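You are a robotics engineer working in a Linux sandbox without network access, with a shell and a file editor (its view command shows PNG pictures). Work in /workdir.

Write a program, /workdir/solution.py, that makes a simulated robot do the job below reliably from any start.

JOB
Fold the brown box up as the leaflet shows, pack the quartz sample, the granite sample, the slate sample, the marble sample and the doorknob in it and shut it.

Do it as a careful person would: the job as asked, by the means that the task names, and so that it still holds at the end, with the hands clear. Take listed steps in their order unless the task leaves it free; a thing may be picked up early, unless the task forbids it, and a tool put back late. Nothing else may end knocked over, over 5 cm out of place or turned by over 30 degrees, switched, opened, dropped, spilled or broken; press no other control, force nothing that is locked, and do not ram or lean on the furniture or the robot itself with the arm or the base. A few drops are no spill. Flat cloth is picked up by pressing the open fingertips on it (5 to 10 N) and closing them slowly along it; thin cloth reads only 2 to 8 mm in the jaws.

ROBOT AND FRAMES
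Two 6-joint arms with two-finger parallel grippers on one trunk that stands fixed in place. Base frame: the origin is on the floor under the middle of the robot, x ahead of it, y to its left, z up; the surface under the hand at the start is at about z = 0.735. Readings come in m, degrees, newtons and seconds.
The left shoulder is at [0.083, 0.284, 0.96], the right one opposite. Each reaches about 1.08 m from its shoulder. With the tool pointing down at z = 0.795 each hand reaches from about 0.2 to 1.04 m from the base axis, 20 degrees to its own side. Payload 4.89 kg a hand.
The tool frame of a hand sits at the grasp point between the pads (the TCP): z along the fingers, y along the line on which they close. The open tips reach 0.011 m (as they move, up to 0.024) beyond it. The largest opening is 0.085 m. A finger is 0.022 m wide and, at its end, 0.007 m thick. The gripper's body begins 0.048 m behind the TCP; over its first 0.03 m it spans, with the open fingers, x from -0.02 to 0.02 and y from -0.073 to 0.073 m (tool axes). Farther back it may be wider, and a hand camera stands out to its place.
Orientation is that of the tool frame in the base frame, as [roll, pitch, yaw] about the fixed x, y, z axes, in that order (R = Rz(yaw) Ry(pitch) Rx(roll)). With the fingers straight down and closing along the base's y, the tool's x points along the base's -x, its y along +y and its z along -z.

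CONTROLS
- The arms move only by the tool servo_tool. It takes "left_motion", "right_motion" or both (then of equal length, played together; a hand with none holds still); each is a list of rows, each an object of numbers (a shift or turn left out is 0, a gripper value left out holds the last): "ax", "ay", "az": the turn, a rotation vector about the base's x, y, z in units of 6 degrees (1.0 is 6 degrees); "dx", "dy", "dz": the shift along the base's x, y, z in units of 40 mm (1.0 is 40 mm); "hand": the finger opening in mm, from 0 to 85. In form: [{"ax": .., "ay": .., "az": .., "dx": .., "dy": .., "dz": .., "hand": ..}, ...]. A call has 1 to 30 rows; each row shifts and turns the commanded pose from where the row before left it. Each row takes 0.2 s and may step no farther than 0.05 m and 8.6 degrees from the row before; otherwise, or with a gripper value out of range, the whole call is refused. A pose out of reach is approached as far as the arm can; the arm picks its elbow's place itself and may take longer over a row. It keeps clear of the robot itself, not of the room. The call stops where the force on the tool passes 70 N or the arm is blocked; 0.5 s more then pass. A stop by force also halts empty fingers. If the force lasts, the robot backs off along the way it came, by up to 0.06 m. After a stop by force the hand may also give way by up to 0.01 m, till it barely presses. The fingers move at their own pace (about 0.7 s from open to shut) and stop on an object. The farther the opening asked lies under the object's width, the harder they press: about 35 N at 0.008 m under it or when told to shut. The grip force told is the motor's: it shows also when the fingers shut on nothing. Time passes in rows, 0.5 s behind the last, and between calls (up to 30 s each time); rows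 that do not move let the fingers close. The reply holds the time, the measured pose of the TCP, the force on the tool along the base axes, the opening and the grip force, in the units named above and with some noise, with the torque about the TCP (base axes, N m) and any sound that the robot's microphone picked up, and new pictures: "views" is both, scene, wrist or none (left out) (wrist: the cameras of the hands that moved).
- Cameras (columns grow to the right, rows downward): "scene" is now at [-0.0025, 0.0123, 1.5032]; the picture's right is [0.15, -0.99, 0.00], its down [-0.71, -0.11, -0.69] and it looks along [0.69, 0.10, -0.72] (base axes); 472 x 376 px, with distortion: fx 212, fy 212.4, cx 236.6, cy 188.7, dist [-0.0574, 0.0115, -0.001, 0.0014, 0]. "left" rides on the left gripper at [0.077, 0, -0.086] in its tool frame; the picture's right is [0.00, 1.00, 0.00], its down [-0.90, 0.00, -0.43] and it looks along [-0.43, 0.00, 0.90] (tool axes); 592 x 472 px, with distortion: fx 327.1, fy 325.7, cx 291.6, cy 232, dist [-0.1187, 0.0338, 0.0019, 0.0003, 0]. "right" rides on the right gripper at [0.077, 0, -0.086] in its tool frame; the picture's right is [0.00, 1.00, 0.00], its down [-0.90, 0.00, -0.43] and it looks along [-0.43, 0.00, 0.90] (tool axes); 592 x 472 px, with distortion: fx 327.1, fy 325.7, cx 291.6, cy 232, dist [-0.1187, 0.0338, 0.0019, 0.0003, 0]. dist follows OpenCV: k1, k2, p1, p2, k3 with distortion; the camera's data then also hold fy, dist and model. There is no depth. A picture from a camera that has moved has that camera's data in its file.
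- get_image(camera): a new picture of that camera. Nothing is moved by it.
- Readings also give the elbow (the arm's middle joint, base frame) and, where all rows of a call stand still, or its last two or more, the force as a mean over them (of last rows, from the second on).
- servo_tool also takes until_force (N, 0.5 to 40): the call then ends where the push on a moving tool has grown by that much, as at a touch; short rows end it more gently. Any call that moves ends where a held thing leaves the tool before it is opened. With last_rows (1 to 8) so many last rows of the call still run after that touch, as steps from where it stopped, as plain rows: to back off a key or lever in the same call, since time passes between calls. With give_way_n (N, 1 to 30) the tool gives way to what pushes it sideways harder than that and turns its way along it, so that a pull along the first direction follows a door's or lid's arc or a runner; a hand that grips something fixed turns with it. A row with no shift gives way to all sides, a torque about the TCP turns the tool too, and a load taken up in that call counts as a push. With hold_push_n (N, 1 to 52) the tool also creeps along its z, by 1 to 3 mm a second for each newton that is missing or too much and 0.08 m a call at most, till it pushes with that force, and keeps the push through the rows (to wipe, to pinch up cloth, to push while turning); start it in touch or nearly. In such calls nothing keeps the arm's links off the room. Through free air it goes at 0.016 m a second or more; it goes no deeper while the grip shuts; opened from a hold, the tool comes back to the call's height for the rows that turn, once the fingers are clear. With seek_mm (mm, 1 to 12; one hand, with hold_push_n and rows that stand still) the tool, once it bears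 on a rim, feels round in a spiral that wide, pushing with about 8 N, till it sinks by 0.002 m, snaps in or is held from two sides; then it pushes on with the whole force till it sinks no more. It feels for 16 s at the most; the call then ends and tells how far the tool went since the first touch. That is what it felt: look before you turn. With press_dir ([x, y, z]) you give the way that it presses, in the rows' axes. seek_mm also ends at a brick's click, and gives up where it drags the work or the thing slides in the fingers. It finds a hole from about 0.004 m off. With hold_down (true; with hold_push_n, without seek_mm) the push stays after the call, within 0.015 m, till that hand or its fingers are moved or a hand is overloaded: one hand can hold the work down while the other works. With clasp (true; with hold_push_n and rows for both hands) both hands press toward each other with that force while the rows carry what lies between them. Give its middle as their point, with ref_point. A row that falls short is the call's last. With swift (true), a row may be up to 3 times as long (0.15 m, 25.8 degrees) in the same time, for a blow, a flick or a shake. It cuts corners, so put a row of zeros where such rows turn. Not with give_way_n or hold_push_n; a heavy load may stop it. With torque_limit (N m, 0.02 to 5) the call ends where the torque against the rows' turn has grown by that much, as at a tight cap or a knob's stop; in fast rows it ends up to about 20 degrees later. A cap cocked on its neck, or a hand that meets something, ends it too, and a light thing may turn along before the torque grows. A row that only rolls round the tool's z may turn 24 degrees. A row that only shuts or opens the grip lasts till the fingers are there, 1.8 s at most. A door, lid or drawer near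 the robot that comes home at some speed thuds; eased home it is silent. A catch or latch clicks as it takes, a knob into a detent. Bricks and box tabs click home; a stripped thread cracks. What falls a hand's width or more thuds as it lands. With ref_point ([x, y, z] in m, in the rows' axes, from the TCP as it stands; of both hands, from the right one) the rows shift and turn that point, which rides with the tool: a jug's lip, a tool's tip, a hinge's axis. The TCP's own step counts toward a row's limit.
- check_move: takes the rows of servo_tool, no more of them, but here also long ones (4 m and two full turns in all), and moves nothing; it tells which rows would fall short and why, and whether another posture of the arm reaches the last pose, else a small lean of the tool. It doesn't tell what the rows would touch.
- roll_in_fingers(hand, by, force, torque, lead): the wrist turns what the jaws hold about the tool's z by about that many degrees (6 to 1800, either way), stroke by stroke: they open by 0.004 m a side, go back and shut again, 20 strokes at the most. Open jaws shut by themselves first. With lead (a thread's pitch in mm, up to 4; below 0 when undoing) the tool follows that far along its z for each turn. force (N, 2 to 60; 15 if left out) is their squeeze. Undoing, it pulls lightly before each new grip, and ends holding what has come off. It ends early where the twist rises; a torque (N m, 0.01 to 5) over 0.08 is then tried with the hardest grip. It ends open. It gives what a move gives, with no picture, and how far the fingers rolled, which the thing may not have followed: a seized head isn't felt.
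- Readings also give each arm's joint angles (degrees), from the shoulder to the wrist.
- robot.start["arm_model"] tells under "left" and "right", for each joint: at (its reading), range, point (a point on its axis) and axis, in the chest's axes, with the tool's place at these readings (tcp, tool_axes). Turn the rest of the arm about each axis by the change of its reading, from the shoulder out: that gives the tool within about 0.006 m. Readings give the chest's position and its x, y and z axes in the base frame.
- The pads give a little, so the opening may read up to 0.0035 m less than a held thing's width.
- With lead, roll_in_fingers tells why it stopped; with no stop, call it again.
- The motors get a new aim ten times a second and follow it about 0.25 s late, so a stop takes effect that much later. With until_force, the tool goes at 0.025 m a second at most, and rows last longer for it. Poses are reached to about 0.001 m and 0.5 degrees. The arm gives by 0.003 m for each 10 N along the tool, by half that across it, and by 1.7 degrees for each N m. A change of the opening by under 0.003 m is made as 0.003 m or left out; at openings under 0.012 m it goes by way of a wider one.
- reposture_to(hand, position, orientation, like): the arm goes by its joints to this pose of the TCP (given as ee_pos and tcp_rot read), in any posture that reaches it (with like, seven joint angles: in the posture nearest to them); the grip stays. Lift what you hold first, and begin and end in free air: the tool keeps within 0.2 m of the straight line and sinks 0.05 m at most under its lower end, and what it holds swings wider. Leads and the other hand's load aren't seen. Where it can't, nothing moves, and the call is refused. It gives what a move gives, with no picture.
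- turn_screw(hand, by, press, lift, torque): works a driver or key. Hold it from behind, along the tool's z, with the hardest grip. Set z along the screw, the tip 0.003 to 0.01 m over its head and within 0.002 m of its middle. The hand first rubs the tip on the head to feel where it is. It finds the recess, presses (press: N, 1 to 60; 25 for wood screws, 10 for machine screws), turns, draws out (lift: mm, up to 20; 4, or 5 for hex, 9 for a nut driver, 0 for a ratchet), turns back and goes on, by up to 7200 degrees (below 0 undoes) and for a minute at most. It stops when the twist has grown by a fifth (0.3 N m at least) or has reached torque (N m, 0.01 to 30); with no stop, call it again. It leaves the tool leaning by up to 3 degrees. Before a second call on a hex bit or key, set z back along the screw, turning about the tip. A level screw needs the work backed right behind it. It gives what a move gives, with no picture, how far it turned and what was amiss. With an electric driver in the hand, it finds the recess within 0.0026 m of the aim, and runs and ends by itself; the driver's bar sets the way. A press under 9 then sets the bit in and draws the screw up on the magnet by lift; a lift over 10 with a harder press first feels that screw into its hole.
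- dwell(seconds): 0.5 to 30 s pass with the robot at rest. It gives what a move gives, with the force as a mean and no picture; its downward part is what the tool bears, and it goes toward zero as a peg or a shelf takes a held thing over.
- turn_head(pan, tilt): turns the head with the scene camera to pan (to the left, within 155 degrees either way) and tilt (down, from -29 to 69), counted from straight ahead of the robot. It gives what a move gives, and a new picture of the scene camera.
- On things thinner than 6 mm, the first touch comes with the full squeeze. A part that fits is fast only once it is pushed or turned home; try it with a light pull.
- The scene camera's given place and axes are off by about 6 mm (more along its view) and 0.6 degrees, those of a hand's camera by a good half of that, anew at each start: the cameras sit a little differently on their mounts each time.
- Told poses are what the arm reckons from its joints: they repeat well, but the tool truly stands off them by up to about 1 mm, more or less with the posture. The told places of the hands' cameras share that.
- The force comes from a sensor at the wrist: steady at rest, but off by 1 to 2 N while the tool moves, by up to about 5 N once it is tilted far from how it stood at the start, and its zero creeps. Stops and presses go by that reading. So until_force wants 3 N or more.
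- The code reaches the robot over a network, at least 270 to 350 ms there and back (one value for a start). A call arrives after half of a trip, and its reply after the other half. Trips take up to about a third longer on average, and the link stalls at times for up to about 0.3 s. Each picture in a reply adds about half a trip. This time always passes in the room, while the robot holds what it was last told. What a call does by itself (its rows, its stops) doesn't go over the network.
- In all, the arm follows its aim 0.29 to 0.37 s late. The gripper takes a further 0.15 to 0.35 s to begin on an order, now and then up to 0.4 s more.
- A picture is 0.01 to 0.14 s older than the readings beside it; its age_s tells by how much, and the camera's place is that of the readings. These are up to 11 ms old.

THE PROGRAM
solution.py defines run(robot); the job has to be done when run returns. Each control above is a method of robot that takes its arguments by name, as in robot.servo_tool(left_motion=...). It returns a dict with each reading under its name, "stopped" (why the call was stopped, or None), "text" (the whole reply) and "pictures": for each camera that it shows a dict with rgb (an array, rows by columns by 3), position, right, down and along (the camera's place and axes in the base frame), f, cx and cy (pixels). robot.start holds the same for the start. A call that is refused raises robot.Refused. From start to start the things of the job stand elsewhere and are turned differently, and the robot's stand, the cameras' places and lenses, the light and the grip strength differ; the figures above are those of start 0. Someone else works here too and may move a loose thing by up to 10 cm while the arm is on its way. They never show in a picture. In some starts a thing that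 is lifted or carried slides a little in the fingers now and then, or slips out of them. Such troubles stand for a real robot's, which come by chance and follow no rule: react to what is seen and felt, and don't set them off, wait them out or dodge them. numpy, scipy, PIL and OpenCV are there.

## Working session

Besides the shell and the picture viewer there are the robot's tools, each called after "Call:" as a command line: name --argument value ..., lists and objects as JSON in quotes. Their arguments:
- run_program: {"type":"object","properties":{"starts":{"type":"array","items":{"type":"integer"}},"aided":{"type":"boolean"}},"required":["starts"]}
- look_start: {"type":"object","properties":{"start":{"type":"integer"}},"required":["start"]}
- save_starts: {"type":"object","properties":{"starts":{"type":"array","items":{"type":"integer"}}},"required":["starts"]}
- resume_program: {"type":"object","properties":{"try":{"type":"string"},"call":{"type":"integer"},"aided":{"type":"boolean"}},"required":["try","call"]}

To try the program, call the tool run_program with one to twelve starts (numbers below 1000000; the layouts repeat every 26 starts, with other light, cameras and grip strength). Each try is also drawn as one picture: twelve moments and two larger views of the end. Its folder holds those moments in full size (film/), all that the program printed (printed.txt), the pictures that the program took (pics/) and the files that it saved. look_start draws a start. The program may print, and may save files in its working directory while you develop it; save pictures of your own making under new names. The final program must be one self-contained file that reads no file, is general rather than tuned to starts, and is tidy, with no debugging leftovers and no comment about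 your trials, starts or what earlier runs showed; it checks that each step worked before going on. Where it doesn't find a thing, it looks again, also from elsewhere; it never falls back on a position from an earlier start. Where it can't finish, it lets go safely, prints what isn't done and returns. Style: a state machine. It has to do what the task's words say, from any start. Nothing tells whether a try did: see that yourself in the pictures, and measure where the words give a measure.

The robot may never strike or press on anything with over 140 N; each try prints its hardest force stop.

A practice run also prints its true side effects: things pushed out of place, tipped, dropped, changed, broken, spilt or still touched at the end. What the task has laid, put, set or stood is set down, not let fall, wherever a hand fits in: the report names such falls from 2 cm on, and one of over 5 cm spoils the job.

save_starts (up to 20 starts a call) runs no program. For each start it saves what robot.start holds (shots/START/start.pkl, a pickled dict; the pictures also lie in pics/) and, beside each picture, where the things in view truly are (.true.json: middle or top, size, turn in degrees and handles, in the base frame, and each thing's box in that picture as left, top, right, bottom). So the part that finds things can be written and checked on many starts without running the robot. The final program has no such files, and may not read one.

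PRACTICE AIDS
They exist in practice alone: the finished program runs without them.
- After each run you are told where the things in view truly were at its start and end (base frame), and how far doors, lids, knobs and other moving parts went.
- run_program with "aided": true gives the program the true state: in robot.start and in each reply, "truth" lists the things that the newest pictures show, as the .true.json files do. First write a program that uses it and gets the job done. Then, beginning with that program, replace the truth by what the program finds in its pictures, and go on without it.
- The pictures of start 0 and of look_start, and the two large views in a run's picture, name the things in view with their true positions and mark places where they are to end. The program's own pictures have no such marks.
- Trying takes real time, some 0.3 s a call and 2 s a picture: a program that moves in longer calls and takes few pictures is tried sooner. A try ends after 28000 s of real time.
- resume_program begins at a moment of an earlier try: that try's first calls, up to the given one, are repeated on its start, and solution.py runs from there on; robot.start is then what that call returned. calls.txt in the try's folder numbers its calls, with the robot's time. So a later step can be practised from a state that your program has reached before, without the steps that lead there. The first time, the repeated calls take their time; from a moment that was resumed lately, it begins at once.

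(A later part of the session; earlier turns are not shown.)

View /workdir/dev/t.png

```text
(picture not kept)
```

```bash
cd /workdir; cat dev/src/c_vision.py | sed -n 1,420p
```

```text
# ------------------------------------------------------------------ seeing lines

SLANTS = np.arange(0, 180, 15)
BROWN, BLUE = -0.22, -0.73      # limits of a colour's warmth, counted from that of card and wood


def tints(rgb, floor):
    """Log brightness, redness and yellowness."""
    red, green, blue = np.moveaxis(np.log(rgb + floor), -1, 0)
    return np.dstack([green, red - green, green - blue])


def bell(slant, length, width):
    """A filter that smooths along a line of this slant, and each tap's distance from that line."""
    row, column = np.mgrid[-10:11, -10:11]
    along, across = column * cos(slant) + row * sin(slant), row * cos(slant) - column * sin(slant)
    weights = np.exp(-((along / length) ** 2 + (across / width) ** 2) / 2)
    return weights / weights.sum(), across


def beside(image, slant, distance):
    """The image, moved by this distance to either side of a line of this slant."""
    shift = np.rint(distance * vec(cos(slant), -sin(slant))).astype(int)
    return [np.roll(image, side * shift, (0, 1)) for side in (-1, 1)]


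def sharp_steps(image, slant):
    """The height of the colour step across a line of this slant; soft slopes, such as shadows, count little."""
    weights = np.multiply(*bell(slant, 3.5, 1))
    steps = np.linalg.norm(cv2.filter2D(image, -1, weights / weights[weights > 0].sum()), axis=-1)
    return np.maximum(steps - np.minimum(*beside(steps, slant, 3.4)), 0)


def dashed_lines(image, slant):
    """How strongly a narrow line of this slant is dashed, as the cut edge of corrugated card is."""
    ripple = np.abs(cv2.filter2D(image, -1, bell(slant, 0.8, 0.8)[0] - bell(slant, 3, 0.8)[0]))
    ripple = cv2.filter2D(ripple, -1, bell(slant, 5, 0.9)[0])
    return np.maximum(ripple - np.maximum(*beside(ripple, slant, 4.5)), 0)


def clear_of_gripper(shape, opening):
    """The part of a hand camera's picture that its own fingers do not hide."""
    mask, inner = np.pad(np.ones(np.subtract(shape, 2), np.uint8), 1), 1.3 * opening
    top = 264 + inner / 7
    finger = np.array([(inner - 9, top), (inner + 42, top), (inner + 70, 330), (305, 430 - 0.7 * inner), (305, 480),
                       (-5, 480), (-5, 415), (inner - 32, 415), (inner - 20, 300)])
    for side in (-1, 1):
        cv2.fillPoly(mask, [(finger * (side, 1) + (shape[1] / 2 - 2, 0)).astype(np.int32)], 0)
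    return mask > 0


class View:
    """A hand camera's picture. Its mount is the camera's error: a shift and a turn in its own axes."""

    def __init__(self, hand, picture, opening, mount):
        self.hand = hand
        self.told = 1000 * np.array(picture['position']), np.transpose([picture[k] for k in ('right', 'down', 'along')])
        self.focus, self.centre = vec(picture['f'], picture['fy']), vec(picture['cx'], picture['cy'])
        self.distortion = picture['dist']
        self.remount(mount)
        rgb = picture['rgb']
        self.clear = clear_of_gripper(rgb.shape[:2], opening)
        self.colour = tints(cv2.GaussianBlur(rgb, (0, 0), 2), 4)
        self.colour -= np.median(self.colour[self.clear & (self.colour[..., 1:].sum(-1) > 0.3)], axis=0)
        redness, yellowness = self.colour[..., 1], self.colour[..., 2]
        self.warmth, self.greenness = yellowness + redness, yellowness - redness
        brown = self.clear & ndimage.binary_erosion(self.warmth > BROWN, iterations=3)
        weighted = tints(rgb, 15) * np.float32([1, 3, 2])
        steps = np.array([sharp_steps(weighted, slant) for slant in SLANTS])
        faint = 0.025 + 1.5 * np.percentile(steps[:, brown], 80)
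        self.outlines = Cue(self, steps, 2 * faint, self.clear)
        self.card_outlines = Cue(self, steps, faint, brown)
        self.dashes = Cue(self, np.array([dashed_lines(weighted[..., 0], slant) for slant in SLANTS]), 0.015, brown)

    def remount(self, mount):
        position, axes = self.told
        self.position = position + axes @ mount[:3]
        self.axes = axes @ Rotation.from_rotvec(mount[3:], degrees=True).as_matrix()

    def project(self, points):
        local = (points - self.position) @ self.axes
        depth = np.maximum(local[..., 2], 20)
        x, y = local[..., 0] / depth, local[..., 1] / depth
        k1, k2, p1, p2, k3 = self.distortion
        square = x * x + y * y
        gain = 1 + square * (k1 + square * (k2 + square * k3)) + 2 * (p1 * y + p2 * x)
        return np.stack([x * gain + p2 * square, y * gain + p1 * square], axis=-1) * self.focus + self.centre

    def cells(self, pixels):
        rows, columns = self.clear.shape
        return (np.clip(pixels[..., 1] + 0.5, 0, rows - 1).astype(int),
                np.clip(pixels[..., 0] + 0.5, 0, columns - 1).astype(int))

    def at(self, image, points):
        """What a map of the picture holds at these points."""
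        return image[self.cells(self.project(points))]


class Cue:
    """How strongly a view shows one kind of line at each slant and pixel. A model's edge is a pair of near points."""

    def __init__(self, view, strength, faint, mask):
        self.view, self.strength, self.faint = weakref.proxy(view), strength, faint
        self.mask = ndimage.binary_erosion(mask, iterations=2)
        self.spread = {0: np.rint(255 * self.clarity(strength)).astype(np.uint8)}

    def lines(self, edges):
        """The pixel, direction and slant number of each edge."""
        ends = self.view.project(edges)
        direction = ends[..., 1, :] - ends[..., 0, :]
        slant = np.rint(np.arctan2(direction[..., 1], direction[..., 0]) / np.pi * len(SLANTS)).astype(int)
        return ends[..., 0, :] + direction / 2, direction, slant % len(SLANTS)

    def shares(self, edges):
        """Edges that fall on one another in the picture share one vote."""
        pixels = self.lines(edges)[0]
        return 1 / np.maximum(KDTree(pixels).query_ball_point(pixels, 5, return_length=True), 1)

    def clarity(self, strength):
        return strength / (strength + self.faint)

    def support(self, edges, slack=1):
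        """From -0.5 to 0.5: whether the picture shows each edge within slack pixels; 0 where it cannot tell."""
        if slack not in self.spread:
            kernel = np.ones((2 * slack + 1,) * 2, np.uint8)
            self.spread[slack] = np.array([cv2.dilate(layer, kernel) for layer in self.spread[0]])
        pixels, _, slant = self.lines(edges)
        rows, columns = self.view.cells(pixels)
        return (self.spread[slack][slant, rows, columns] / 255 - 0.5) * self.mask[rows, columns]

    def nearest(self, edges, reach):
        """For each edge: the pixel of the line that the picture shows nearby, its normal and its weight."""
        pixels, direction, slant = self.lines(edges)
        normal = direction[:, ::-1] * (-1, 1) / (np.linalg.norm(direction, axis=1, keepdims=True) + 1e-6)
        offsets = np.arange(-reach - 1, reach + 1.1, 0.5)
        probes = pixels[:, None] + offsets[:, None] * normal[:, None]
        profile = ndimage.map_coordinates(
            self.strength, [slant[:, None] + 0 * offsets, probes[..., 1], probes[..., 0]], order=1)
        before, here, after = profile[:, :-4], profile[:, 2:-2], profile[:, 4:]
        merit = self.clarity(here) * (here > before) * (here >= after) * np.exp(-(offsets[2:-2] / reach) ** 2)
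        best = np.arange(len(edges)), merit.argmax(axis=1)
        bend = np.minimum(before[best] - 2 * here[best] + after[best], -1e-6)
        offset = offsets[2:-2][best[1]] + np.clip((before[best] - after[best]) / (2 * bend), -0.5, 0.5)
        weight = self.clarity(here[best]) ** 2 * (merit[best] > 0) * self.mask[self.view.cells(pixels)]
        return pixels + offset[:, None] * normal, normal, weight * self.shares(edges)


def grid(*ranges):
    return np.stack(np.meshgrid(*ranges, indexing='ij'), axis=-1).reshape(-1, len(ranges))


def around(reach, step):
    return np.arange(-np.ceil(reach / step), np.ceil(reach / step) + 1) * step


def edges_along(corners, spacing):
    """Edges spread over the sides of a polygon."""
    edges = []
    for start, end in zip(np.array(corners, float), np.roll(corners, -1, axis=0)):
        length = np.linalg.norm(end - start)
        count = round(length / spacing)
        edges += [start + (end - start) * ((k + 0.5) / count + vec(-1, 1) / length)[:, None] for k in range(count)]
    return np.array(edges)


def laid_at(points, frames):
    """The points of a shape in the base frame, for each of many frames."""
    frames = np.reshape(frames, (-1,) + (1,) * (points.ndim - 1) + (3,))
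    c, s, (u, v, z) = cos(frames[..., 2]), sin(frames[..., 2]), np.moveaxis(points, -1, 0)
    return np.stack([frames[..., 0] + c * u - s * v, frames[..., 1] + s * u + c * v, TABLE_Z + z + 0 * c], axis=-1)


def laid(shape, frame):
    """A shape is a list of cues, each with the edges that it should show."""
    return [(cue, frame.to_base(edges)) for cue, edges in shape]


def votes(shape, slack=1):
    return np.concatenate([cue.support(edges, slack) * cue.shares(edges) for cue, edges in shape])


def fit_of(shape):
    """The mean support of those edges that can be judged, lessened if they are few."""
    judged = sum((cue.support(edges) != 0) @ cue.shares(edges) for cue, edges in shape)
    return votes(shape).sum() / max(judged, 20)


def search(shape, guess, reach, swing, step):
    """The frame within reach and swing of a guess at which a shape is best borne out, from coarse to fine."""
    view, outline = shape[0][0].view, shape[0][1]
    pivot = outline.mean(axis=(0, 1)) * (1, 1, 0)
    middle, radius = guess.to_base(pivot), np.sqrt(2 * np.mean((outline - pivot)[..., :2] ** 2))
    steps, scale = vec(step, step, np.degrees(step / radius)), view.focus[0] / np.linalg.norm(view.position - middle)
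    frames = vec(*middle[:2], guess.yaw) + grid(around(reach, step), around(reach, step), around(swing, steps[2]))
    parts = [(cue, edges - pivot, cue.shares(guess.to_base(edges))) for cue, edges in shape]
    while True:
        skip, slack = 1 + len(outline) * len(frames) // 3000000, round(0.55 * steps[0] * scale)
        scores = [sum(cue.support(laid_at(edges[::skip], some), slack) @ shares[::skip] for cue, edges, shares in parts)
                  for some in np.array_split(frames, 1 + len(frames) // 300)]
        frames = frames[np.argsort(-np.concatenate(scores))[:30]]
        if steps[0] < 1:
            x, y, yaw = frames[0]
            return Frame(*(vec(x, y, 0) - turned(Z, yaw) @ pivot)[:2], yaw)
        steps /= 2
        frames = np.unique((frames[:, None] + grid(*[(-1, 0, 1)] * 3) * steps).reshape(-1, 3).round(4), axis=0)


def adjust(shape_for, guess, expected, leeway):
    """Least squares: the numbers for which shape_for(numbers), in the base frame, lies on the pictures' lines."""
    def pixels(numbers):
        return np.concatenate([cue.lines(edges)[0] for cue, edges in shape_for(numbers)])

    numbers, stiffness = np.array(guess, float), np.asarray(leeway, float) ** -2
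    for reach in (3, 3, 2, 2, 2):
        found = [cue.nearest(edges, reach) for cue, edges in shape_for(numbers)]
        targets, normals, weights = map(np.concatenate, zip(*found))
        here = pixels(numbers)
        misses = np.sum((targets - here) * normals, axis=1)
        slopes = np.array([np.sum((pixels(numbers + 0.1 * unit) - here) * normals, axis=1) / 0.1
                           for unit in np.eye(len(numbers))])
        weighted = slopes * weights / (1 + (2.5 * misses / reach) ** 2)
        numbers += np.linalg.solve(weighted @ slopes.T + np.diag(stiffness),
                                   weighted @ misses + stiffness * (expected - numbers))
    return numbers


# ------------------------------------------------------------------ seeing the box

SLOTS = [[(s * u, v) for u, v in ((23.5, -78), (60, -78), (60, -73.5), (23.5, -73.5))] for s in (-1, 1)]
NUMBER = {name: number for number, name in enumerate(PANELS)}


def lineage(name):
    return [name] + lineage(PANELS[name].parent) if name else []


class BoxModel:
    """The edges of both faces of each panel and the dashed middle of its cut edges, and which of them can be seen."""

    CORNER, FINENESS = vec(-130, -190), 3

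    def __init__(self):
        self.pattern = np.full((520 * self.FINENESS, 260 * self.FINENESS), -1, np.int8)
        outlines = [(NUMBER[name], panel.outline) for name, panel in PANELS.items()]
        for number, outline in outlines + [(-1, slot) for slot in SLOTS]:
            cv2.fillPoly(self.pattern, [np.rint((outline - self.CORNER) * self.FINENESS).astype(np.int32)], number)
        parts = [(number, edges_along([(u, v, z) for u, v in outline], 6))
                 for number, outline in outlines + [(NUMBER['base'], slot) for slot in SLOTS] for z in (0, 1.5, CARD)]
        flat = np.concatenate([edges for _, edges in parts])
        owner = np.concatenate([[number] * len(edges) for number, edges in parts])
        middle, along = flat.mean(axis=1), (flat[:, 1] - flat[:, 0]) / 2
        neighbours = np.array([self.panel_at(middle + side * np.cross(along, Z)) for side in (-1, 1)])
        crease = np.where(neighbours.min(axis=0) >= 0, neighbours.max(axis=0), -1)
        inner_corner, dashed = (crease >= 0) & (middle[:, 2] == CARD), middle[:, 2] == 1.5
        outward = np.array([vec(*panel.out, 0) for panel in PANELS.values()])
        flat[inner_corner] += 1.6 * outward[owner[inner_corner], None]
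        keep = np.where(dashed, (crease < 0) & (np.abs(along[:, 1]) > 0.7), ~inner_corner | (crease == owner))
        self.flat, self.owner, self.crease, self.dashed = flat[keep], owner[keep], crease[keep], dashed[keep]

    def panel_at(self, points):
        cells = np.clip(np.rint((points[..., :2] - self.CORNER) * self.FINENESS), 0,
                        np.subtract(self.pattern.shape[::-1], 1)).astype(int)
        return self.pattern[cells[..., 1], cells[..., 0]]

    def posed(self, angles):
        """Each panel's turn and shift, and all edges in the box frame."""
        turns, shifts = map(np.array, zip(*[placing(name, angles) for name in PANELS]))
        return turns, shifts, self.flat @ turns[self.owner].transpose(0, 2, 1) + shifts[self.owner, None]

    def in_sight(self, view, panels, frame, angles):
        """For each cue, the numbers of those edges of the panels that it should show."""
        turns, shifts, edges = self.posed(angles)
        folded = np.array([abs(angles[name]) > 25 for name in PANELS] + [True])
        chosen = np.flatnonzero(np.isin(self.owner, [NUMBER[name] for name in panels]) & folded[self.crease])
        starts = (edges[chosen].mean(axis=1) - shifts[:, None]) @ turns
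        rays = (frame.from_base(view.position) - shifts[:, None]) @ turns - starts
        rays /= np.linalg.norm(rays, axis=-1, keepdims=True)
        hidden = self.dashed[chosen] & (np.abs(rays[self.owner[chosen], np.arange(len(chosen)), 2]) > 0.75)
        for face in (0, CARD):
            way = (face - starts[..., 2]) / (rays[..., 2] + 1e-9)
            met = self.panel_at(starts + way[..., None] * rays) == np.arange(len(PANELS))[:, None]
            hidden |= np.any(met & (way > 0.5), axis=0)
        chosen = chosen[~hidden]
        return [(view.card_outlines, chosen[~self.dashed[chosen]]), (view.dashes, chosen[self.dashed[chosen]])]

    def shape(self, sight, angles):
        edges = self.posed(angles)[2]
        return [(cue, edges[chosen]) for cue, chosen in sight if len(chosen)]


# ------------------------------------------------------------------ seeing the things

BOARD = 8.0
SURE_FIT, LIKELY_FIT, LEAST_FIT = 0.15, 0.1, 0.05
Solid = namedtuple('Solid', 'kind length width middle top foot')
Thing = namedtuple('Thing', 'solid frame floor fit look')


def block(kind, size, pitch=0, roll=0, lift=0):
    """A block that rests on its lowest corner: the height of its middle and the corners of its top and foot."""
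    turn, half = turned(Y, pitch) @ turned(X, roll), np.divide(size, 2)
    middle = lift + np.abs(turn[2]) @ half
    return Solid(kind, *size[:2], middle,
                 *[half * [(1, -1, z), (1, 1, z), (-1, 1, z), (-1, -1, z)] @ turn.T + middle * Z for z in (1, -1)])


def upright_knob(lift=0):
    rim = np.array([(15.5 * cos(angle), 15.5 * sin(angle), lift) for angle in range(0, 360, 15)])
    return Solid('knob', 32, 32, lift + 10, rim + 21 * Z, rim)


FLAT, ON_EDGE = (56, 36, 20), (56, 20, 36)
UPRIGHT = (block('sample', FLAT), upright_knob())
TOPPLED = (*[block('sample', FLAT, lift=lift) for lift in (20, 49)],
           *[block('sample', ON_EDGE, lift=lift) for lift in (0, 20)], upright_knob(lift=20))
LEANING = (*[block('sample', FLAT, pitch=pitch) for pitch in (12, 24, 36)],
           *[block('sample', FLAT, roll=roll, lift=lift) for roll, lift in ((15, 0), (35, 0), (35, 20))],
           *[block('sample', ON_EDGE, roll=25, lift=lift) for lift in (0, 20)])

# What is to be packed: each thing's kind, and the brightness and greenness that tell it from the others.
THINGS = {
    'quartz sample': ('sample', (0.7, 0)),
    'granite sample': ('sample', (-0.7, 0)),
    'slate sample': ('sample', (0.1, 0)),
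    'marble sample': ('sample', (0.2, 0.25)),
    'doorknob': ('knob', (0, 0.4)),
}


def tinted_like(view, solid, points):
    """Whether the picture has the colour of brass, or of stone, at these points."""
    warmth, clear = view.at(view.warmth, points), view.at(view.clear, points)
    if solid.kind == 'knob':
        return clear & (warmth > BROWN) & (view.at(view.greenness, points) > 0.24)
    return clear & (warmth < BROWN) & (warmth > BLUE - 0.08)


def fit_solid(view, solid, spot):
    """The thing that lies about this spot, on the blue board or on something brown."""
    top, foot = edges_along(solid.top, 4), edges_along(solid.foot, 4)
    swing = 0 if solid.length == solid.width else 180 if np.ptp(solid.top[:, 2]) > 1 else 90
    frame = search([(view.outlines, top + BOARD / 2 * Z)], Frame(*spot, 0), 8, swing, 4)
    outward, sight = np.cross(top[:, 1] - top[:, 0], Z) / 2, frame.from_base(view.position) - foot[:, 0]
    facing = np.sum(outward * sight, axis=1) / sight[:, 2]
    ground = np.median(view.at(view.warmth, frame.to_base(foot[:, 0] + 5 * outward + BOARD / 2 * Z)[facing > -0.2]))
    floor = BOARD if ground < BROWN - 0.2 else CARD / 2
    top, foot = top + floor * Z, foot + floor * Z
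    shape = [(view.outlines, np.r_[top, foot[facing > 0.3]])]
    frame = search(shape, frame, 4, 0, 2)
    frame = Frame(*adjust(lambda numbers: laid(shape, Frame(*numbers)), frame, frame, (3, 3, 3)))
    support, side = view.outlines.support(frame.to_base(top)), np.rint(np.arctan2(*outward.T[:2]) / np.pi * 2) % 4
    middle = top.mean(axis=(0, 1))
    face = frame.to_base(np.concatenate([middle + share * (top[:, 0] - middle) for share in (0.3, 0.6, 0.85)]))
    fit = (support.mean() + min(support[side == k].mean() for k in range(4))) / 2
    fit -= max(0, 0.7 - tinted_like(view, solid, face).mean())
    if floor == BOARD:
        fit -= 2 * max(0, 0.1 + ground - np.median(view.at(view.warmth, face)))
    look = np.percentile(view.at(view.colour[..., 0], face), 10), np.median(view.at(view.greenness, face))
    return Thing(solid, frame, floor, fit, vec(*look))


def apart(thing, spot):
    return np.hypot(*np.subtract(thing.frame[:2], spot[:2]))


def distinct(found):
    """The surest things first, and of those that overlap only the surest."""
    kept = []
    for thing in sorted(found, key=lambda thing: -thing.fit):
        if all(apart(thing, other.frame) > 32 for other in kept):
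            kept.append(thing)
    return kept


def fit_solids(view, solids, spots):
    """Fits each solid at each spot that has its colour."""
    for solid in solids:
        tops = np.c_[spots, np.full(len(spots), TABLE_Z + solid.top[:, 2].mean() + BOARD / 2)]
        tinted = tinted_like(view, solid, tops[:, None] + grid((-6, 0, 6), (-6, 0, 6), (0,))).mean(axis=1)
        yield from (fit_solid(view, solid, spot) for spot in spots[tinted > 0.8])


def named(found, names):
    """Gives the surest of the things found the names that suit their kinds and looks best."""
    things = {}
    for kind in ('sample', 'knob'):
        alike = [name for name in names if THINGS[name][0] == kind]
        best = [thing for thing in found if thing.solid.kind == kind][:len(alike)]
        costs = [[np.sum(((thing.look - THINGS[name][1]) * (1, 3)) ** 2) for name in alike] for thing in best]
        pairs = optimize.linear_sum_assignment(np.reshape(costs, (len(best), len(alike))))
        things.update({alike[column]: best[row] for row, column in zip(*pairs)})
    return things


Snag = namedtuple('Snag', 'end depth tip handle')


class Eyes:
    """What is known of the cameras' mounts, the table's edge, the box's place and its panels' angles."""

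    MOUNT_LEEWAY = (3, 3, 5, 0.35, 0.35, 0.35)
    GOOD_FIT = 0.15
    TABLE_THICKNESS = 27.0

    def __init__(self):
        self.box = BoxModel()
        self.edge, self.frame, self.angles = None, None, dict.fromkeys(PANELS, 0.0)
        self.mounts, self.falls = {hand: np.zeros(6) for hand in HANDS}, []

    def shape(self, view, panels, frame, angles):
        return self.box.shape(self.box.in_sight(view, panels, frame, angles), angles)

    def scan(self, view, name, panels, frame, angles):
        """The angle of a panel at which the box's edges are best borne out."""
        def score(angle, slack):
            shape = self.shape(view, panels, frame, {**angles, name: angle})
            return votes(laid(shape, frame), slack).sum() - abs(angle - angles[name]) / 80

        step = min(4, 150 / reach_of(name))
```

```bash
cd /workdir; sed -n 420,560p dev/src/c_vision.py; cat dev/shim.py | head -90
```

```text
        step = min(4, 150 / reach_of(name))
        possible = np.arange(-70 if name.endswith(' ear') else 0, 135, step)
        rough = sorted(possible, key=lambda angle: -score(angle, 2))[:5]
        fine = np.unique(np.add.outer(rough, around(step / 2, step / 4)).round(3))
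        return max(fine, key=lambda angle: score(angle, 0))

    def locate(self, shape):
        """Where a shape lies: near where it was, unless it fits clearly better farther off."""
        near, far = search(shape, self.frame, 9, 3, 3), search(shape, self.frame, 120, 45, 8)
        return far if votes(laid(shape, far)).sum() > votes(laid(shape, near)).sum() + 3 else near

    def measure(self, view, names, panels, case):
        """Searches for the box, then for the named panels' angles; returns how well all that fits, too."""
        def placed_without(unknown):
            return [panel for panel in panels if not set(lineage(panel)) & set(unknown)]

        def shape_for(numbers):
            return laid(self.box.shape(sight, {**angles, **dict(zip(names, numbers[3:]))}), Frame(*numbers[:3]))

        angles = {**self.angles, **case}
        frame = self.locate(self.shape(view, placed_without(names), self.frame, angles))
        for done, name in enumerate(names, 1):
            angles[name] = self.scan(view, name, placed_without(names[done:]), frame, angles)
        sight = self.box.in_sight(view, panels, frame, angles)
        guess = vec(*frame, *[angles[name] for name in names])
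        numbers = adjust(shape_for, guess, guess, [3, 3, 1] + [3] * len(names))
        return fit_of(shape_for(numbers)), Frame(*numbers[:3]), {**angles, **dict(zip(names, numbers[3:]))}

    def track(self, view, names, panels, cases, least_fit):
        """Measures the box's place and the named panels' angles. Each case is a guess at how other panels stand."""
        results = [self.measure(view, names, panels, case) for case in cases]
        fit, frame, angles = max(results, key=lambda result: result[0])
        if fit > least_fit:
            self.frame = frame
            self.angles.update(angles)
        return fit > least_fit

    def find_blank(self, view):
        """Finds the flat box anywhere on the robot's left."""
        guess = self.frame or Frame(760, 190, 0)
        return self.calibrate([view], search(self.shape(view, PANELS, guess, self.angles), guess, 220, 50, 10))

    def calibrate(self, views, frame):
        """Fits the box's place and the cameras' mounts to views of the box, which lies about at frame."""
        def shape_for(numbers):
            for view in views:
                view.remount(numbers[3:].reshape(2, 6)[HANDS.index(view.hand)])
            return laid(sum(shapes, []), Frame(*numbers[:3]))

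        def pixels(shape):
            return np.concatenate([cue.lines(edges)[0] for cue, edges in shape]).ravel()

        def misses(numbers):
            return np.r_[(pixels(shape_for(numbers)) - seen) / 10, (numbers - expected) / leeway]

        def best_match(view, shape):
            """The shape's pixels where it matches best, with the camera a little nearer or farther."""
            matches = []
            for depth in around(10, 5):
                view.remount(vec(0, 0, depth, 0, 0, 0))
                placed = laid(shape, search(shape, frame, 16, 3, 4))
                matches.append((votes(placed).sum(), pixels(placed)))
            return max(matches, key=lambda match: match[0])[1]

        shapes = [self.shape(view, PANELS, frame, self.angles) for view in views]
        seen = np.concatenate([best_match(view, shape) for view, shape in zip(views, shapes)])
        expected, leeway = vec(*frame, *np.zeros(12)), vec(10, 10, 3, *self.MOUNT_LEEWAY * 2)
        numbers = optimize.least_squares(misses, expected, x_scale=leeway, max_nfev=5).x
        for _ in range(2):
            numbers = adjust(shape_for, numbers, expected, leeway)
        fit = min(fit_of([part]) for part in shape_for(numbers) if part[0] is part[0].view.card_outlines)
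        if fit > self.GOOD_FIT:
            self.frame, self.mounts = Frame(*numbers[:3]), dict(zip(HANDS, numbers[3:].reshape(2, 6)))
        return fit > self.GOOD_FIT

    def find_edge(self, view):
        """Finds the x of the table's near edge: a long line beyond which the picture is redder."""
        camera = view.position
        xs = self.edge + around(35, 1.0) if self.edge else camera[0] + np.arange(-80.0, 300)
        points = grid(xs, camera[1] + around(330, 4), (TABLE_Z,)).reshape(len(xs), -1, 3)
        on_box = ndimage.binary_dilation(self.box.panel_at(self.frame.from_base(points)) >= 0, np.ones((9, 5)))
        bare = view.at(view.clear & (view.warmth > BROWN - 0.3), points) & ~on_box
        bare = ndimage.binary_erosion(bare, np.ones((17, 1)))
        redness = ndimage.uniform_filter1d(view.at(view.colour[..., 1], points), 8, axis=0)
        step = np.clip(np.roll(redness, -6, axis=0) - np.roll(redness, 6, axis=0), -0.05, 0.08) / 0.08
        line = view.outlines.support(points[:, :, None] + np.outer((-1, 1), Y), 0) + 0.5
        merit = np.prod([(part * bare).sum(axis=1) / np.maximum(bare.sum(axis=1), 25) for part in (step, line)], axis=0)
        if merit.max() > 0.12:
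            seen = xs[merit.argmax()]
            self.edge = seen + max(0, seen - camera[0]) * self.TABLE_THICKNESS / (camera[2] - TABLE_Z)
        return merit.max() > 0.12

    def cloth_on_blank(self, view):
        """Where blue cloth reaches onto the flat box's far edge: at the lid's end (1) and at the tray's (-1)."""
        points = grid(np.arange(30, 200, 2), np.arange(0, 350, 2), (CARD,)).reshape(85, -1, 3)
        u, v = points[..., 0], points[..., 1]
        blue = ndimage.binary_opening(view.at(view.clear & (view.warmth < BLUE), self.frame.to_base(points)))
        card = ndimage.binary_dilation(self.box.panel_at(points) >= 0)
        depth = 2 * (ndimage.distance_transform_edt(card) - ndimage.distance_transform_edt(~card))
        snags = []
        for end in (1, -1):
            touching = blue & (depth > -5) & (end * (v - 135) > 0)
            if touching.sum() > 5:
                deepest = depth[touching].max()
                tip = points[touching & (depth > deepest - 3)].mean(axis=0)
                across = v[blue & (np.abs(u - tip[0] - 28) < 3) & (np.abs(v - tip[1]) < 75)]
                border = end * np.max(end * across, initial=end * tip[1])
                snags.append(Snag(end, deepest, tip, vec(tip[0] + 36, border - end * 25, 0)))
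        return snags

    def solids(self, view, spots, least_fit, scatter=np.inf):
        """All samples and knobs that lie about any of these spots. Within scatter of a fall they may lie anyhow."""
        found = [thing for thing in fit_solids(view, UPRIGHT, spots) if thing.fit > least_fit]
        spots = spots[[any(np.hypot(*(spot - fall)) < scatter for fall in self.falls) for spot in spots]]
        for solids, doubt in ((TOPPLED, 0.03), (LEANING, 0.06)):
            plain = [thing for thing in found if thing.fit > 0.25]
            spots = spots[[all(apart(thing, spot) > 20 for thing in plain) for spot in spots]]
            found += [thing._replace(fit=thing.fit - doubt) for thing in fit_solids(view, solids, spots)
                      if thing.fit - doubt > SURE_FIT]
        return distinct(found)

    def things(self, view):
        """The samples and knobs that the view shows outside the box."""
        spots = grid(self.edge + np.arange(6, 350, 12), view.position[1] + around(250, 12))
        outside = np.abs(self.frame.from_base(np.c_[spots, np.zeros(len(spots))])[:, :2]).max(axis=1) > 72
        return self.solids(view, spots[outside], LIKELY_FIT, scatter=90)

    def contents(self, view):
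        return self.solids(view, self.frame.to_base(grid(around(60, 12), around(60, 12), (0,)))[:, :2], SURE_FIT)

    def closer(self, view, thing):
        """The thing as a close view shows it, or None if it is no longer there."""
        found = self.solids(view, thing.frame[:2] + grid(around(20, 10), around(20, 10)), LEAST_FIT)
        return next((near for near in found if near.solid.kind == thing.solid.kind and apart(near, thing.frame) < 25),
                    None)


# ================= DEV SHIM (never in the final program) =================
import pickle, io, copy, time
from PIL import Image
TRUE_NAME = {'near side': 'left side', 'far side': 'right side', 'near front ear': 'left front ear', 'far front ear': 'right front ear',
             'near back ear': 'left back ear', 'far back ear': 'right back ear', 'near wing': 'left lid wing', 'far wing': 'right lid wing',
             'flap': 'lid flap', **{k: k for k in ('front wall', 'wall top', 'inner wall', 'back wall', 'lid')}}
SHORT = dict(zip(TRUE_NAME, 'ns fs nfe ffe nbe fbe nw fw fl F T I B lid'.split()))
PIVOT = {'back wall': (0, 81.6), 'front wall': (0, -81.6), 'near side': (-76.5, 0), 'far side': (76.5, 0), 'lid': (0, 129.7), 'flap': (0, 282.8),
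         'near wing': (-72, 206.4), 'far wing': (72, 206.4)}
class D: truth = {}; new = {}; ang = {}; state = ''; n = 0; job = None; trace = None; log = None; last = None
def note(reply):
    if 'truth' in reply:
        D.new = {t['name']: t for t in reply['truth']}; D.truth.update(D.new)
        for k, v in TRUE_NAME.items():
            if 'brown box ' + v in D.new: D.ang[k] = D.new['brown box ' + v]['now']
def true_frame(lid_only=False):
    A, B = [], []
    for k, p in PIVOT.items():
        t = D.new.get('brown box ' + TRUE_NAME[k])
        on_lid = k in ('lid', 'flap', 'near wing', 'far wing')
        if t is None or (lid_only and not on_lid and k != 'back wall'): continue
        if not lid_only and on_lid and (abs(D.ang.get('back wall', 0)) > 2 or abs(D.ang.get('lid', 0)) > 2): continue
        A.append(p); B.append(np.array(t['pivot'][:2]) * 1000)
    if not lid_only and 'brown box' in D.new: A.append((0, 0)); B.append(np.array(D.new['brown box']['centre'][:2]) * 1000)
    if len(A) < 2: return None
    A, B = np.array(A, float), np.array(B); a, b = A - A.mean(0), B - B.mean(0)
    yaw = np.degrees(np.arctan2((a[:, 0] * b[:, 1] - a[:, 1] * b[:, 0]).sum(), (a * b).sum()))
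    c = B.mean(0) - turned(Z, yaw)[:2, :2] @ A.mean(0)
    return Frame(c[0], c[1], yaw)
def angs(names=None): return ' '.join(f"{SHORT[k]}={D.new['brown box ' + v]['now']:.0f}" for k, v in TRUE_NAME.items() if 'brown box ' + v in D.new and (k in names if names else abs(D.new['brown box ' + v]['now']) > 3))
def tr(*a):
    if D.trace is None: D.trace = open('trace.txt', 'w')
    print(*a, file=D.trace, flush=True)
def rec(kind, views, **k):
    if FAKE: return
    if D.log is None: D.log = open('log.pkl', 'wb')
    pickle.dump(dict(kind=kind, state=D.state, n=D.n, views=[v.raw for v in views], truth=D.new, all_truth=dict(D.truth), ang=dict(D.ang), **k), D.log); D.log.flush()
_call = Hands.call
def call(self, control, **a):
    r = _call(self, control, **a); D.n += 1; note(r); D.last = r
    extra = [l.replace('the held thing left the tool; the commanded pose is now the measured one','LEFT')[:200] for l in r['text'].split('\n') if l and not l.startswith(('clock', 'left_', 'right_', 'chest', 'head', 'truth', 'pictures', 'left joints', 'right joints'))]
    hs = [h for h in HANDS if h + '_motion' in a]; f = true_frame()
    with np.printoptions(suppress=True, precision=1):
        tr(f"#{D.n} t{r['clock']:.0f} {D.state} {control[:5]}", *[f"{h[0].upper()}{self.frame.from_base(self.tcp(h)[0] + finger_reach(self.opening(h)) * self.tcp(h)[1][:, 2])} f{self.force(h)} w{self.opening(h):.1f}{'g' * int(self.grips(h))}" for h in hs],
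           '|', angs(), '' if f is None else f"b{self.frame.from_base(vec(f.x, f.y, TABLE_Z))[:2]} {f.yaw - self.frame.yaw:.1f}", *extra)
    return r
Hands.call = call
class Cam:
    def __init__(self, robot): self.robot = robot
    def get_image(self, **k):
        r = self.robot.get_image(**k); D.n += 1; note(r); return r
_picture = Hands.picture
def picture(self, hand):
    robot, self.robot, n0 = self.robot, Cam(self.robot), D.n
    try: D.pic = self.robot.get_image(camera=hand)['pictures'][hand] if FAKE else _picture(self, hand)
    finally: self.robot = robot
    tr(f'#{D.n} picture x{D.n - n0} {hand} |', angs())
    return D.pic
Hands.picture = picture
_view = View.__init__
def view_init(self, hand, picture, opening, mount):
    if FAKE: return
    _view(self, hand, picture, opening, mount); r = D.job.hands.reply
    p = dict(picture); b = io.BytesIO(); Image.fromarray(np.rint(p['rgb']).astype(np.uint8)).save(b, 'PNG', compress_level=1); p['rgb'] = b.getvalue()
    self.raw = dict(hand=hand, picture=p, reply={k: v for k, v in r.items() if k not in ('pictures', 'truth', 'text', 'arm_model')}, truth=D.new)
View.__init__ = view_init
def plain(x):
    if isinstance(x, Thing): return dict(solid=[i for i, s in enumerate(UPRIGHT + TOPPLED + LEANING) if s is x.solid][0], frame=tuple(map(float, x.frame)), floor=x.floor, fit=float(x.fit), look=list(map(float, x.look)))
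    if isinstance(x, Snag): return tuple(x)
    if isinstance(x, dict): return {k: plain(v) for k, v in x.items()}
    if isinstance(x, list): return [plain(v) for v in x]
    if isinstance(x, View): return None
    return x
def show(t, name=''):
    c = [(np.hypot(*(1000 * np.array(v['centre'][:2]) - t.frame[:2])), k) for k, v in D.truth.items() if k in THINGS]
    err = f"{min(c)[1][:3]}{np.array(t.frame[:2]) - 1000 * np.array(D.truth[min(c)[1]]['centre'][:2])}" if c else ''
    return f"{name[:3]}:{np.array(t.frame)} s{plain(t)['solid']} z{t.floor:.0f} f{t.fit:.2f} {err};"
RealEyes = Eyes
def spy(kind):
    def f(self, *a):
        pre = dict(frame=self.frame and tuple(self.frame), angles=dict(self.angles), edge=self.edge, falls=list(self.falls), mounts=copy.deepcopy(self.mounts)); t0 = time.process_time()
        out = getattr(RealEyes, kind)(self, *a)
        if FAKE: return out
        tf = true_frame(kind == 'track' and a[2] is LID); views = a[0] if kind == 'calibrate' else [a[0]]
        rec(kind, views, pre=pre, args=[tuple(x) if isinstance(x, (dict, tuple)) and not isinstance(x, Thing) else plain(x) for x in a[1:]], frame=self.frame and tuple(self.frame), angles=dict(self.angles), true_frame=tf and tuple(tf), out=plain(out), fit=getattr(self,'fit',0.0))
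        with np.printoptions(suppress=True, precision=1):
            if kind == 'things': txt = ' '.join(show(t) for t in out)
            elif kind == 'contents': txt = ' '.join(f"{self.frame.from_base(vec(*t.frame[:2], 0))[:2]} {wrapped(t.frame.yaw - self.frame.yaw, 180):.0f} s{plain(t)['solid']} f{t.fit:.2f};" for t in out)
```

```bash
cd /workdir; f=$(ls runs/047_start20/trace.txt); grep -v SNAP $f | grep -E "fold_flap|swing_lid|shut_lid|slide_back" | sed 's/ servo / /; s/array//g; s/  */ /g; s/\[ /[/g' | cut -c1-260 | tail -42
```

```text
#181 t433 fold_flap L[-0. 308.2 8.3] f[-0.2 -0.2 -0.2] w39.9 | ns=89 fs=89 nbe=92 fbe=90 nw=99 fw=95 B=28 b[0.2 7.2] 0.2
#182 t435 fold_flap L[0.6 307.3 2.7] f[0. -0.2 1.2] w39.9 | ns=89 fs=89 nbe=92 fbe=90 nw=99 fw=95 B=28 b[0.2 7.2] 0.2
#183 t437 fold_flap L[0.4 300.8 3. ] f[0.2 9.7 -0.2] w42.0 | ns=89 fs=89 nbe=92 fbe=90 nw=99 fw=95 B=28 b[0.2 7.2] 0.2
#184 t439 fold_flap L[0.5 300.4 3.4] f[0.7 13.8 0.7] w43.0 | ns=89 fs=89 nbe=92 fbe=90 nw=99 fw=95 B=28 b[0.2 7.2] 0.2
#185 t442 fold_flap L[0.5 293.8 24.4] f[-0. 10.1 3. ] w42.7 | ns=89 fs=89 nbe=92 fbe=90 nw=99 fw=95 fl=34 B=28 b[0.2 7.2] 0.2
#186 t444 fold_flap L[-0. 308. 27.1] f[0.4 -0.1 0.1] w40.3 | ns=89 fs=89 nbe=92 fbe=90 nw=99 fw=95 fl=13 B=28 b[0.2 7.2] 0.2
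#187 t446 fold_flap L[0.1 313.4 30.8] f[0. 0. 0.2] w24.5 | ns=89 fs=89 nbe=92 fbe=90 nw=99 fw=95 fl=13 B=28 b[0.2 7.2] 0.2
#188 t447 fold_flap L[-0.2 313.3 10. ] f[-0.2 0.7 0.4] w24.5 | ns=89 fs=89 nbe=92 fbe=90 nw=99 fw=95 fl=13 B=28 b[0.2 7.2] 0.2
#189 t452 fold_flap L[1.4 253.6 28.9] f[-0.6 1.6 2.9] w24.8 | ns=89 fs=89 nbe=92 fbe=90 nw=99 fw=95 fl=125 B=28 b[0.2 7.2] 0.2
#190 t455 fold_flap L[0.8 310.2 67.9] f[-0.2 0.3 0.2] w24.5 | ns=89 fs=89 nbe=92 fbe=90 nw=99 fw=95 fl=65 B=28 b[0.2 7.2] 0.2
#191 t456 fold_flap L[1.7 309.7 110.2] f[0. -0.2 0.1] w24.5 | ns=89 fs=89 nbe=92 fbe=90 nw=99 fw=95 fl=65 B=28 b[0.2 7.2] 0.2
#192 t458 fold_flap L[11.2 284.4 185.5] f[-0.3 0.6 0.2] w0.0 | ns=89 fs=89 nbe=92 fbe=90 nw=99 fw=95 fl=65 B=28 b[0.2 7.2] 0.2
#330 t772 swing_lid R[15.2 -170.4 199.5] f[-1.1 0.9 0. ] w0.0 | nfe=90 ffe=90 nw=99 fw=95 fl=65 F=90 T=79 I=100 b[-0.3 0.1] 0.5
#331 t776 swing_lid L[1.9 303.9 14.2] f[-1.5 0.9 1.7] w0.0 | ffe=90 nw=99 fw=95 fl=65 F=90 T=79 I=100 B=27 b[0.1 0.1] 0.2
#332 t784 swing_lid L[1.1 -41.1 125.5] f[-0.7 0.2 2.3] w0.0 | nfe=90 ffe=90 nw=99 fw=95 fl=65 F=90 T=79 I=100 lid=59 b[-0.3 0.1] 0.5
#333 t786 swing_lid L[0.8 -50.7 108. ] f[-1.6 0.7 2.1] w0.0 | nfe=90 ffe=90 nw=99 fw=95 fl=65 F=90 T=79 I=100 lid=67 b[-0.3 0.1] 0.5
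#334 t789 swing_lid L[0.6 141.7 110.9] f[-2.2 0.4 2.2] w70.7 | ns=89 fs=89 nbe=92 fbe=90 nw=99 fw=95 fl=65 B=51 lid=34 b[0.2 -0.1] 0.4
#335 t790 swing_lid R[15.2 -170.1 199.4] f[-1.2 0.1 0. ] w0.0 | ns=89 fs=89 nbe=92 fbe=90 nw=99 fw=95 fl=65 B=51 lid=34 b[0.2 -0.1] 0.4
#338 t796 shut_lid L[1.1 141.1 111.6] f[-1.6 0.6 1.6] w70.7 R[-0. -157.2 117.1] f[-0.8 0.2 0.8] w0.0 | nbe=92 fbe=90 nw=99 fw=95 fl=65 F=90 T=79 B=52 lid=34 b[0.2 0.6] 0.5
#339 t800 shut_lid L[1.2 56.8 51.6] f[-0.6 2.2 2.1] w70.7 R[0.3 -117.7 77.4] f[-0.6 -0. 0. ] w0.0 | nbe=92 fbe=90 fw=95 fl=65 F=90 T=79 I=100 B=90 lid=64 b[0.2 0.6] 0.5
#340 t804 shut_lid R[0. -69.4 60.2] f[-1.2 -7.6 1.4] w0.0 | nfe=90 nbe=89 fbe=89 fl=103 F=90 T=79 I=100 B=84 lid=70 b[0.2 0.6] 0.5
#341 t806 shut_lid L[1.3 57.6 51.1] f[-3.7 6.4 13. ] w72.8 R[0.2 -72. 55.1] f[-0.7 -8.6 -1.1] w0.0 | nfe=90 nbe=89 fbe=89 fl=101 F=90 T=79 I=100 B=85 lid=72 b[0.5 0.6] 0.5
#342 t808 shut_lid L[1. 54.9 44.7] f[-0.7 2.8 3.6] w70.7 R[0. -74.5 54.1] f[-0.2 -2.1 0.3] w0.0 | nfe=90 nbe=90 fbe=90 fl=109 F=90 T=79 I=100 B=90 lid=76 b[0.5 0.6] 0.5 stopped in row 4 (left hand): LEFT
#343 t809 shut_lid L[1.4 54.8 45.1] f[1. 3.2 7.7] w72.1 R[0.1 -73. 54.4] f[-1.5 -2.5 -2.1] w0.0 | nfe=90 nbe=90 fbe=90 fl=111 F=90 T=79 I=100 B=88 lid=77 b[0.5 0.6] 0.5
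#344 t811 shut_lid L[1.2 54.9 43.9] f[-1. 5.4 1.9] w70.7 R[-0.2 -75.6 53.3] f[-1.4 -3.2 -0.5] w0.0 | nfe=90 nbe=90 fbe=90 fl=103 F=90 T=79 I=100 B=87 lid=82 b[0.5 0.6] 0.5 stopped in row 3 (left hand): LEFT
#345 t813 shut_lid L[1.1 53. 42.5] f[0.8 4.8 6.8] w72.1 R[-0.3 -77.4 54.2] f[-2.2 -5.6 -1.5] w0.0 | nfe=90 nbe=89 fbe=89 fl=98 F=90 T=79 I=100 B=87 lid=84 b[0.9 -0.1] 0.2
#346 t815 shut_lid R[-0.1 -103.7 62.1] f[-1.6 0.2 -0.1] w0.0 | nfe=90 nbe=90 fbe=90 fl=94 F=90 T=79 I=100 B=89 lid=84 b[0.9 -0.1] 0.2 stopped in row 4 (left hand): LEFT
#347 t817 shut_lid R[0. -116.8 98.3] f[-0.7 0.2 -0.2] w0.0 | ns=89 nbe=90 fbe=90 nw=98 fw=95 fl=94 T=79 B=89 lid=84 b[1.2 -0.1] 0.5
#348 t819 shut_lid L[-0.1 50.5 36.5] f[-0.5 2. 2.5] w70.0 | ns=89 fs=89 nbe=91 fbe=91 nw=98 fw=95 T=79 B=90 lid=88 b[0.9 -0.1] 0.4
#349 t822 shut_lid L[-0.5 83.5 108.7] f[-0.3 0.8 0.4] w70.0 | nfe=90 nbe=89 fbe=90 fl=90 F=90 T=79 I=100 B=87 lid=89 b[0.9 -0.1] 0.2
#350 t824 shut_lid R[-0.3 -54.7 61.2] f[-1.4 0.4 0.8] w0.0 | nfe=90 ffe=90 nw=98 fl=90 F=90 T=79 I=100 B=87 lid=89 b[0.9 -0.1] 0.2
#351 t826 shut_lid R[-0.1 -55. 49.9] f[-1.6 -0.4 0.7] w0.0 | nfe=90 ffe=90 nw=98 fl=86 F=90 T=79 I=100 B=88 lid=93 b[0.9 -0.1] 0.2
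#352 t828 shut_lid R[-0.1 -54.8 99.4] f[-1.4 0.3 -0.6] w0.0 | nfe=90 ffe=90 nbe=90 fl=86 F=90 T=79 I=100 B=88 lid=93 b[0.9 -0.1] 0.2
#353 t830 shut_lid L[-0.4 259.8 171.5] f[-0. 0.4 0.4] w70.0 | nfe=90 ffe=90 nw=98 fw=95 fl=86 F=90 T=79 I=100 lid=93 b[0.9 0. ] 0.2
#354 t832 shut_lid R[14.6 -29.8 184.3] f[-0.3 0.5 -0.3] w0.0 | fs=89 nfe=90 ffe=90 fw=95 fl=86 F=90 T=79 I=100 lid=93 b[0.6 0. ] 0.3
#356 t838 slide_back R[-109.4 0.1 15.5] f[0.2 -0.5 0.6] w85.1 | ns=89 nfe=90 nbe=90 nw=98 fl=86 F=90 I=100 B=88 lid=93 b[1. 0.4] 0.2
#357 t841 slide_back R[-47.6 0. 15.4] f[-1.4 -0.6 0.6] w85.1 | ns=89 nfe=90 nbe=89 nw=98 fl=86 F=90 T=79 I=100 lid=93 b[41.1 -0.3] -0.1
#358 t842 slide_back R[-67.7 0.4 85.5] f[0. -1.2 -0.3] w85.1 | ns=89 nfe=90 nbe=89 nw=98 fl=86 T=79 I=100 B=88 lid=93 b[41. -0.3] 0.1
#359 t844 slide_back R[14.6 -30. 184.4] f[-1.4 0.6 -0.4] w0.0 | fs=89 nfe=90 ffe=90 fw=95 fl=86 F=90 T=79 I=100 lid=93 b[-0.8 -1.4] 0.1
```

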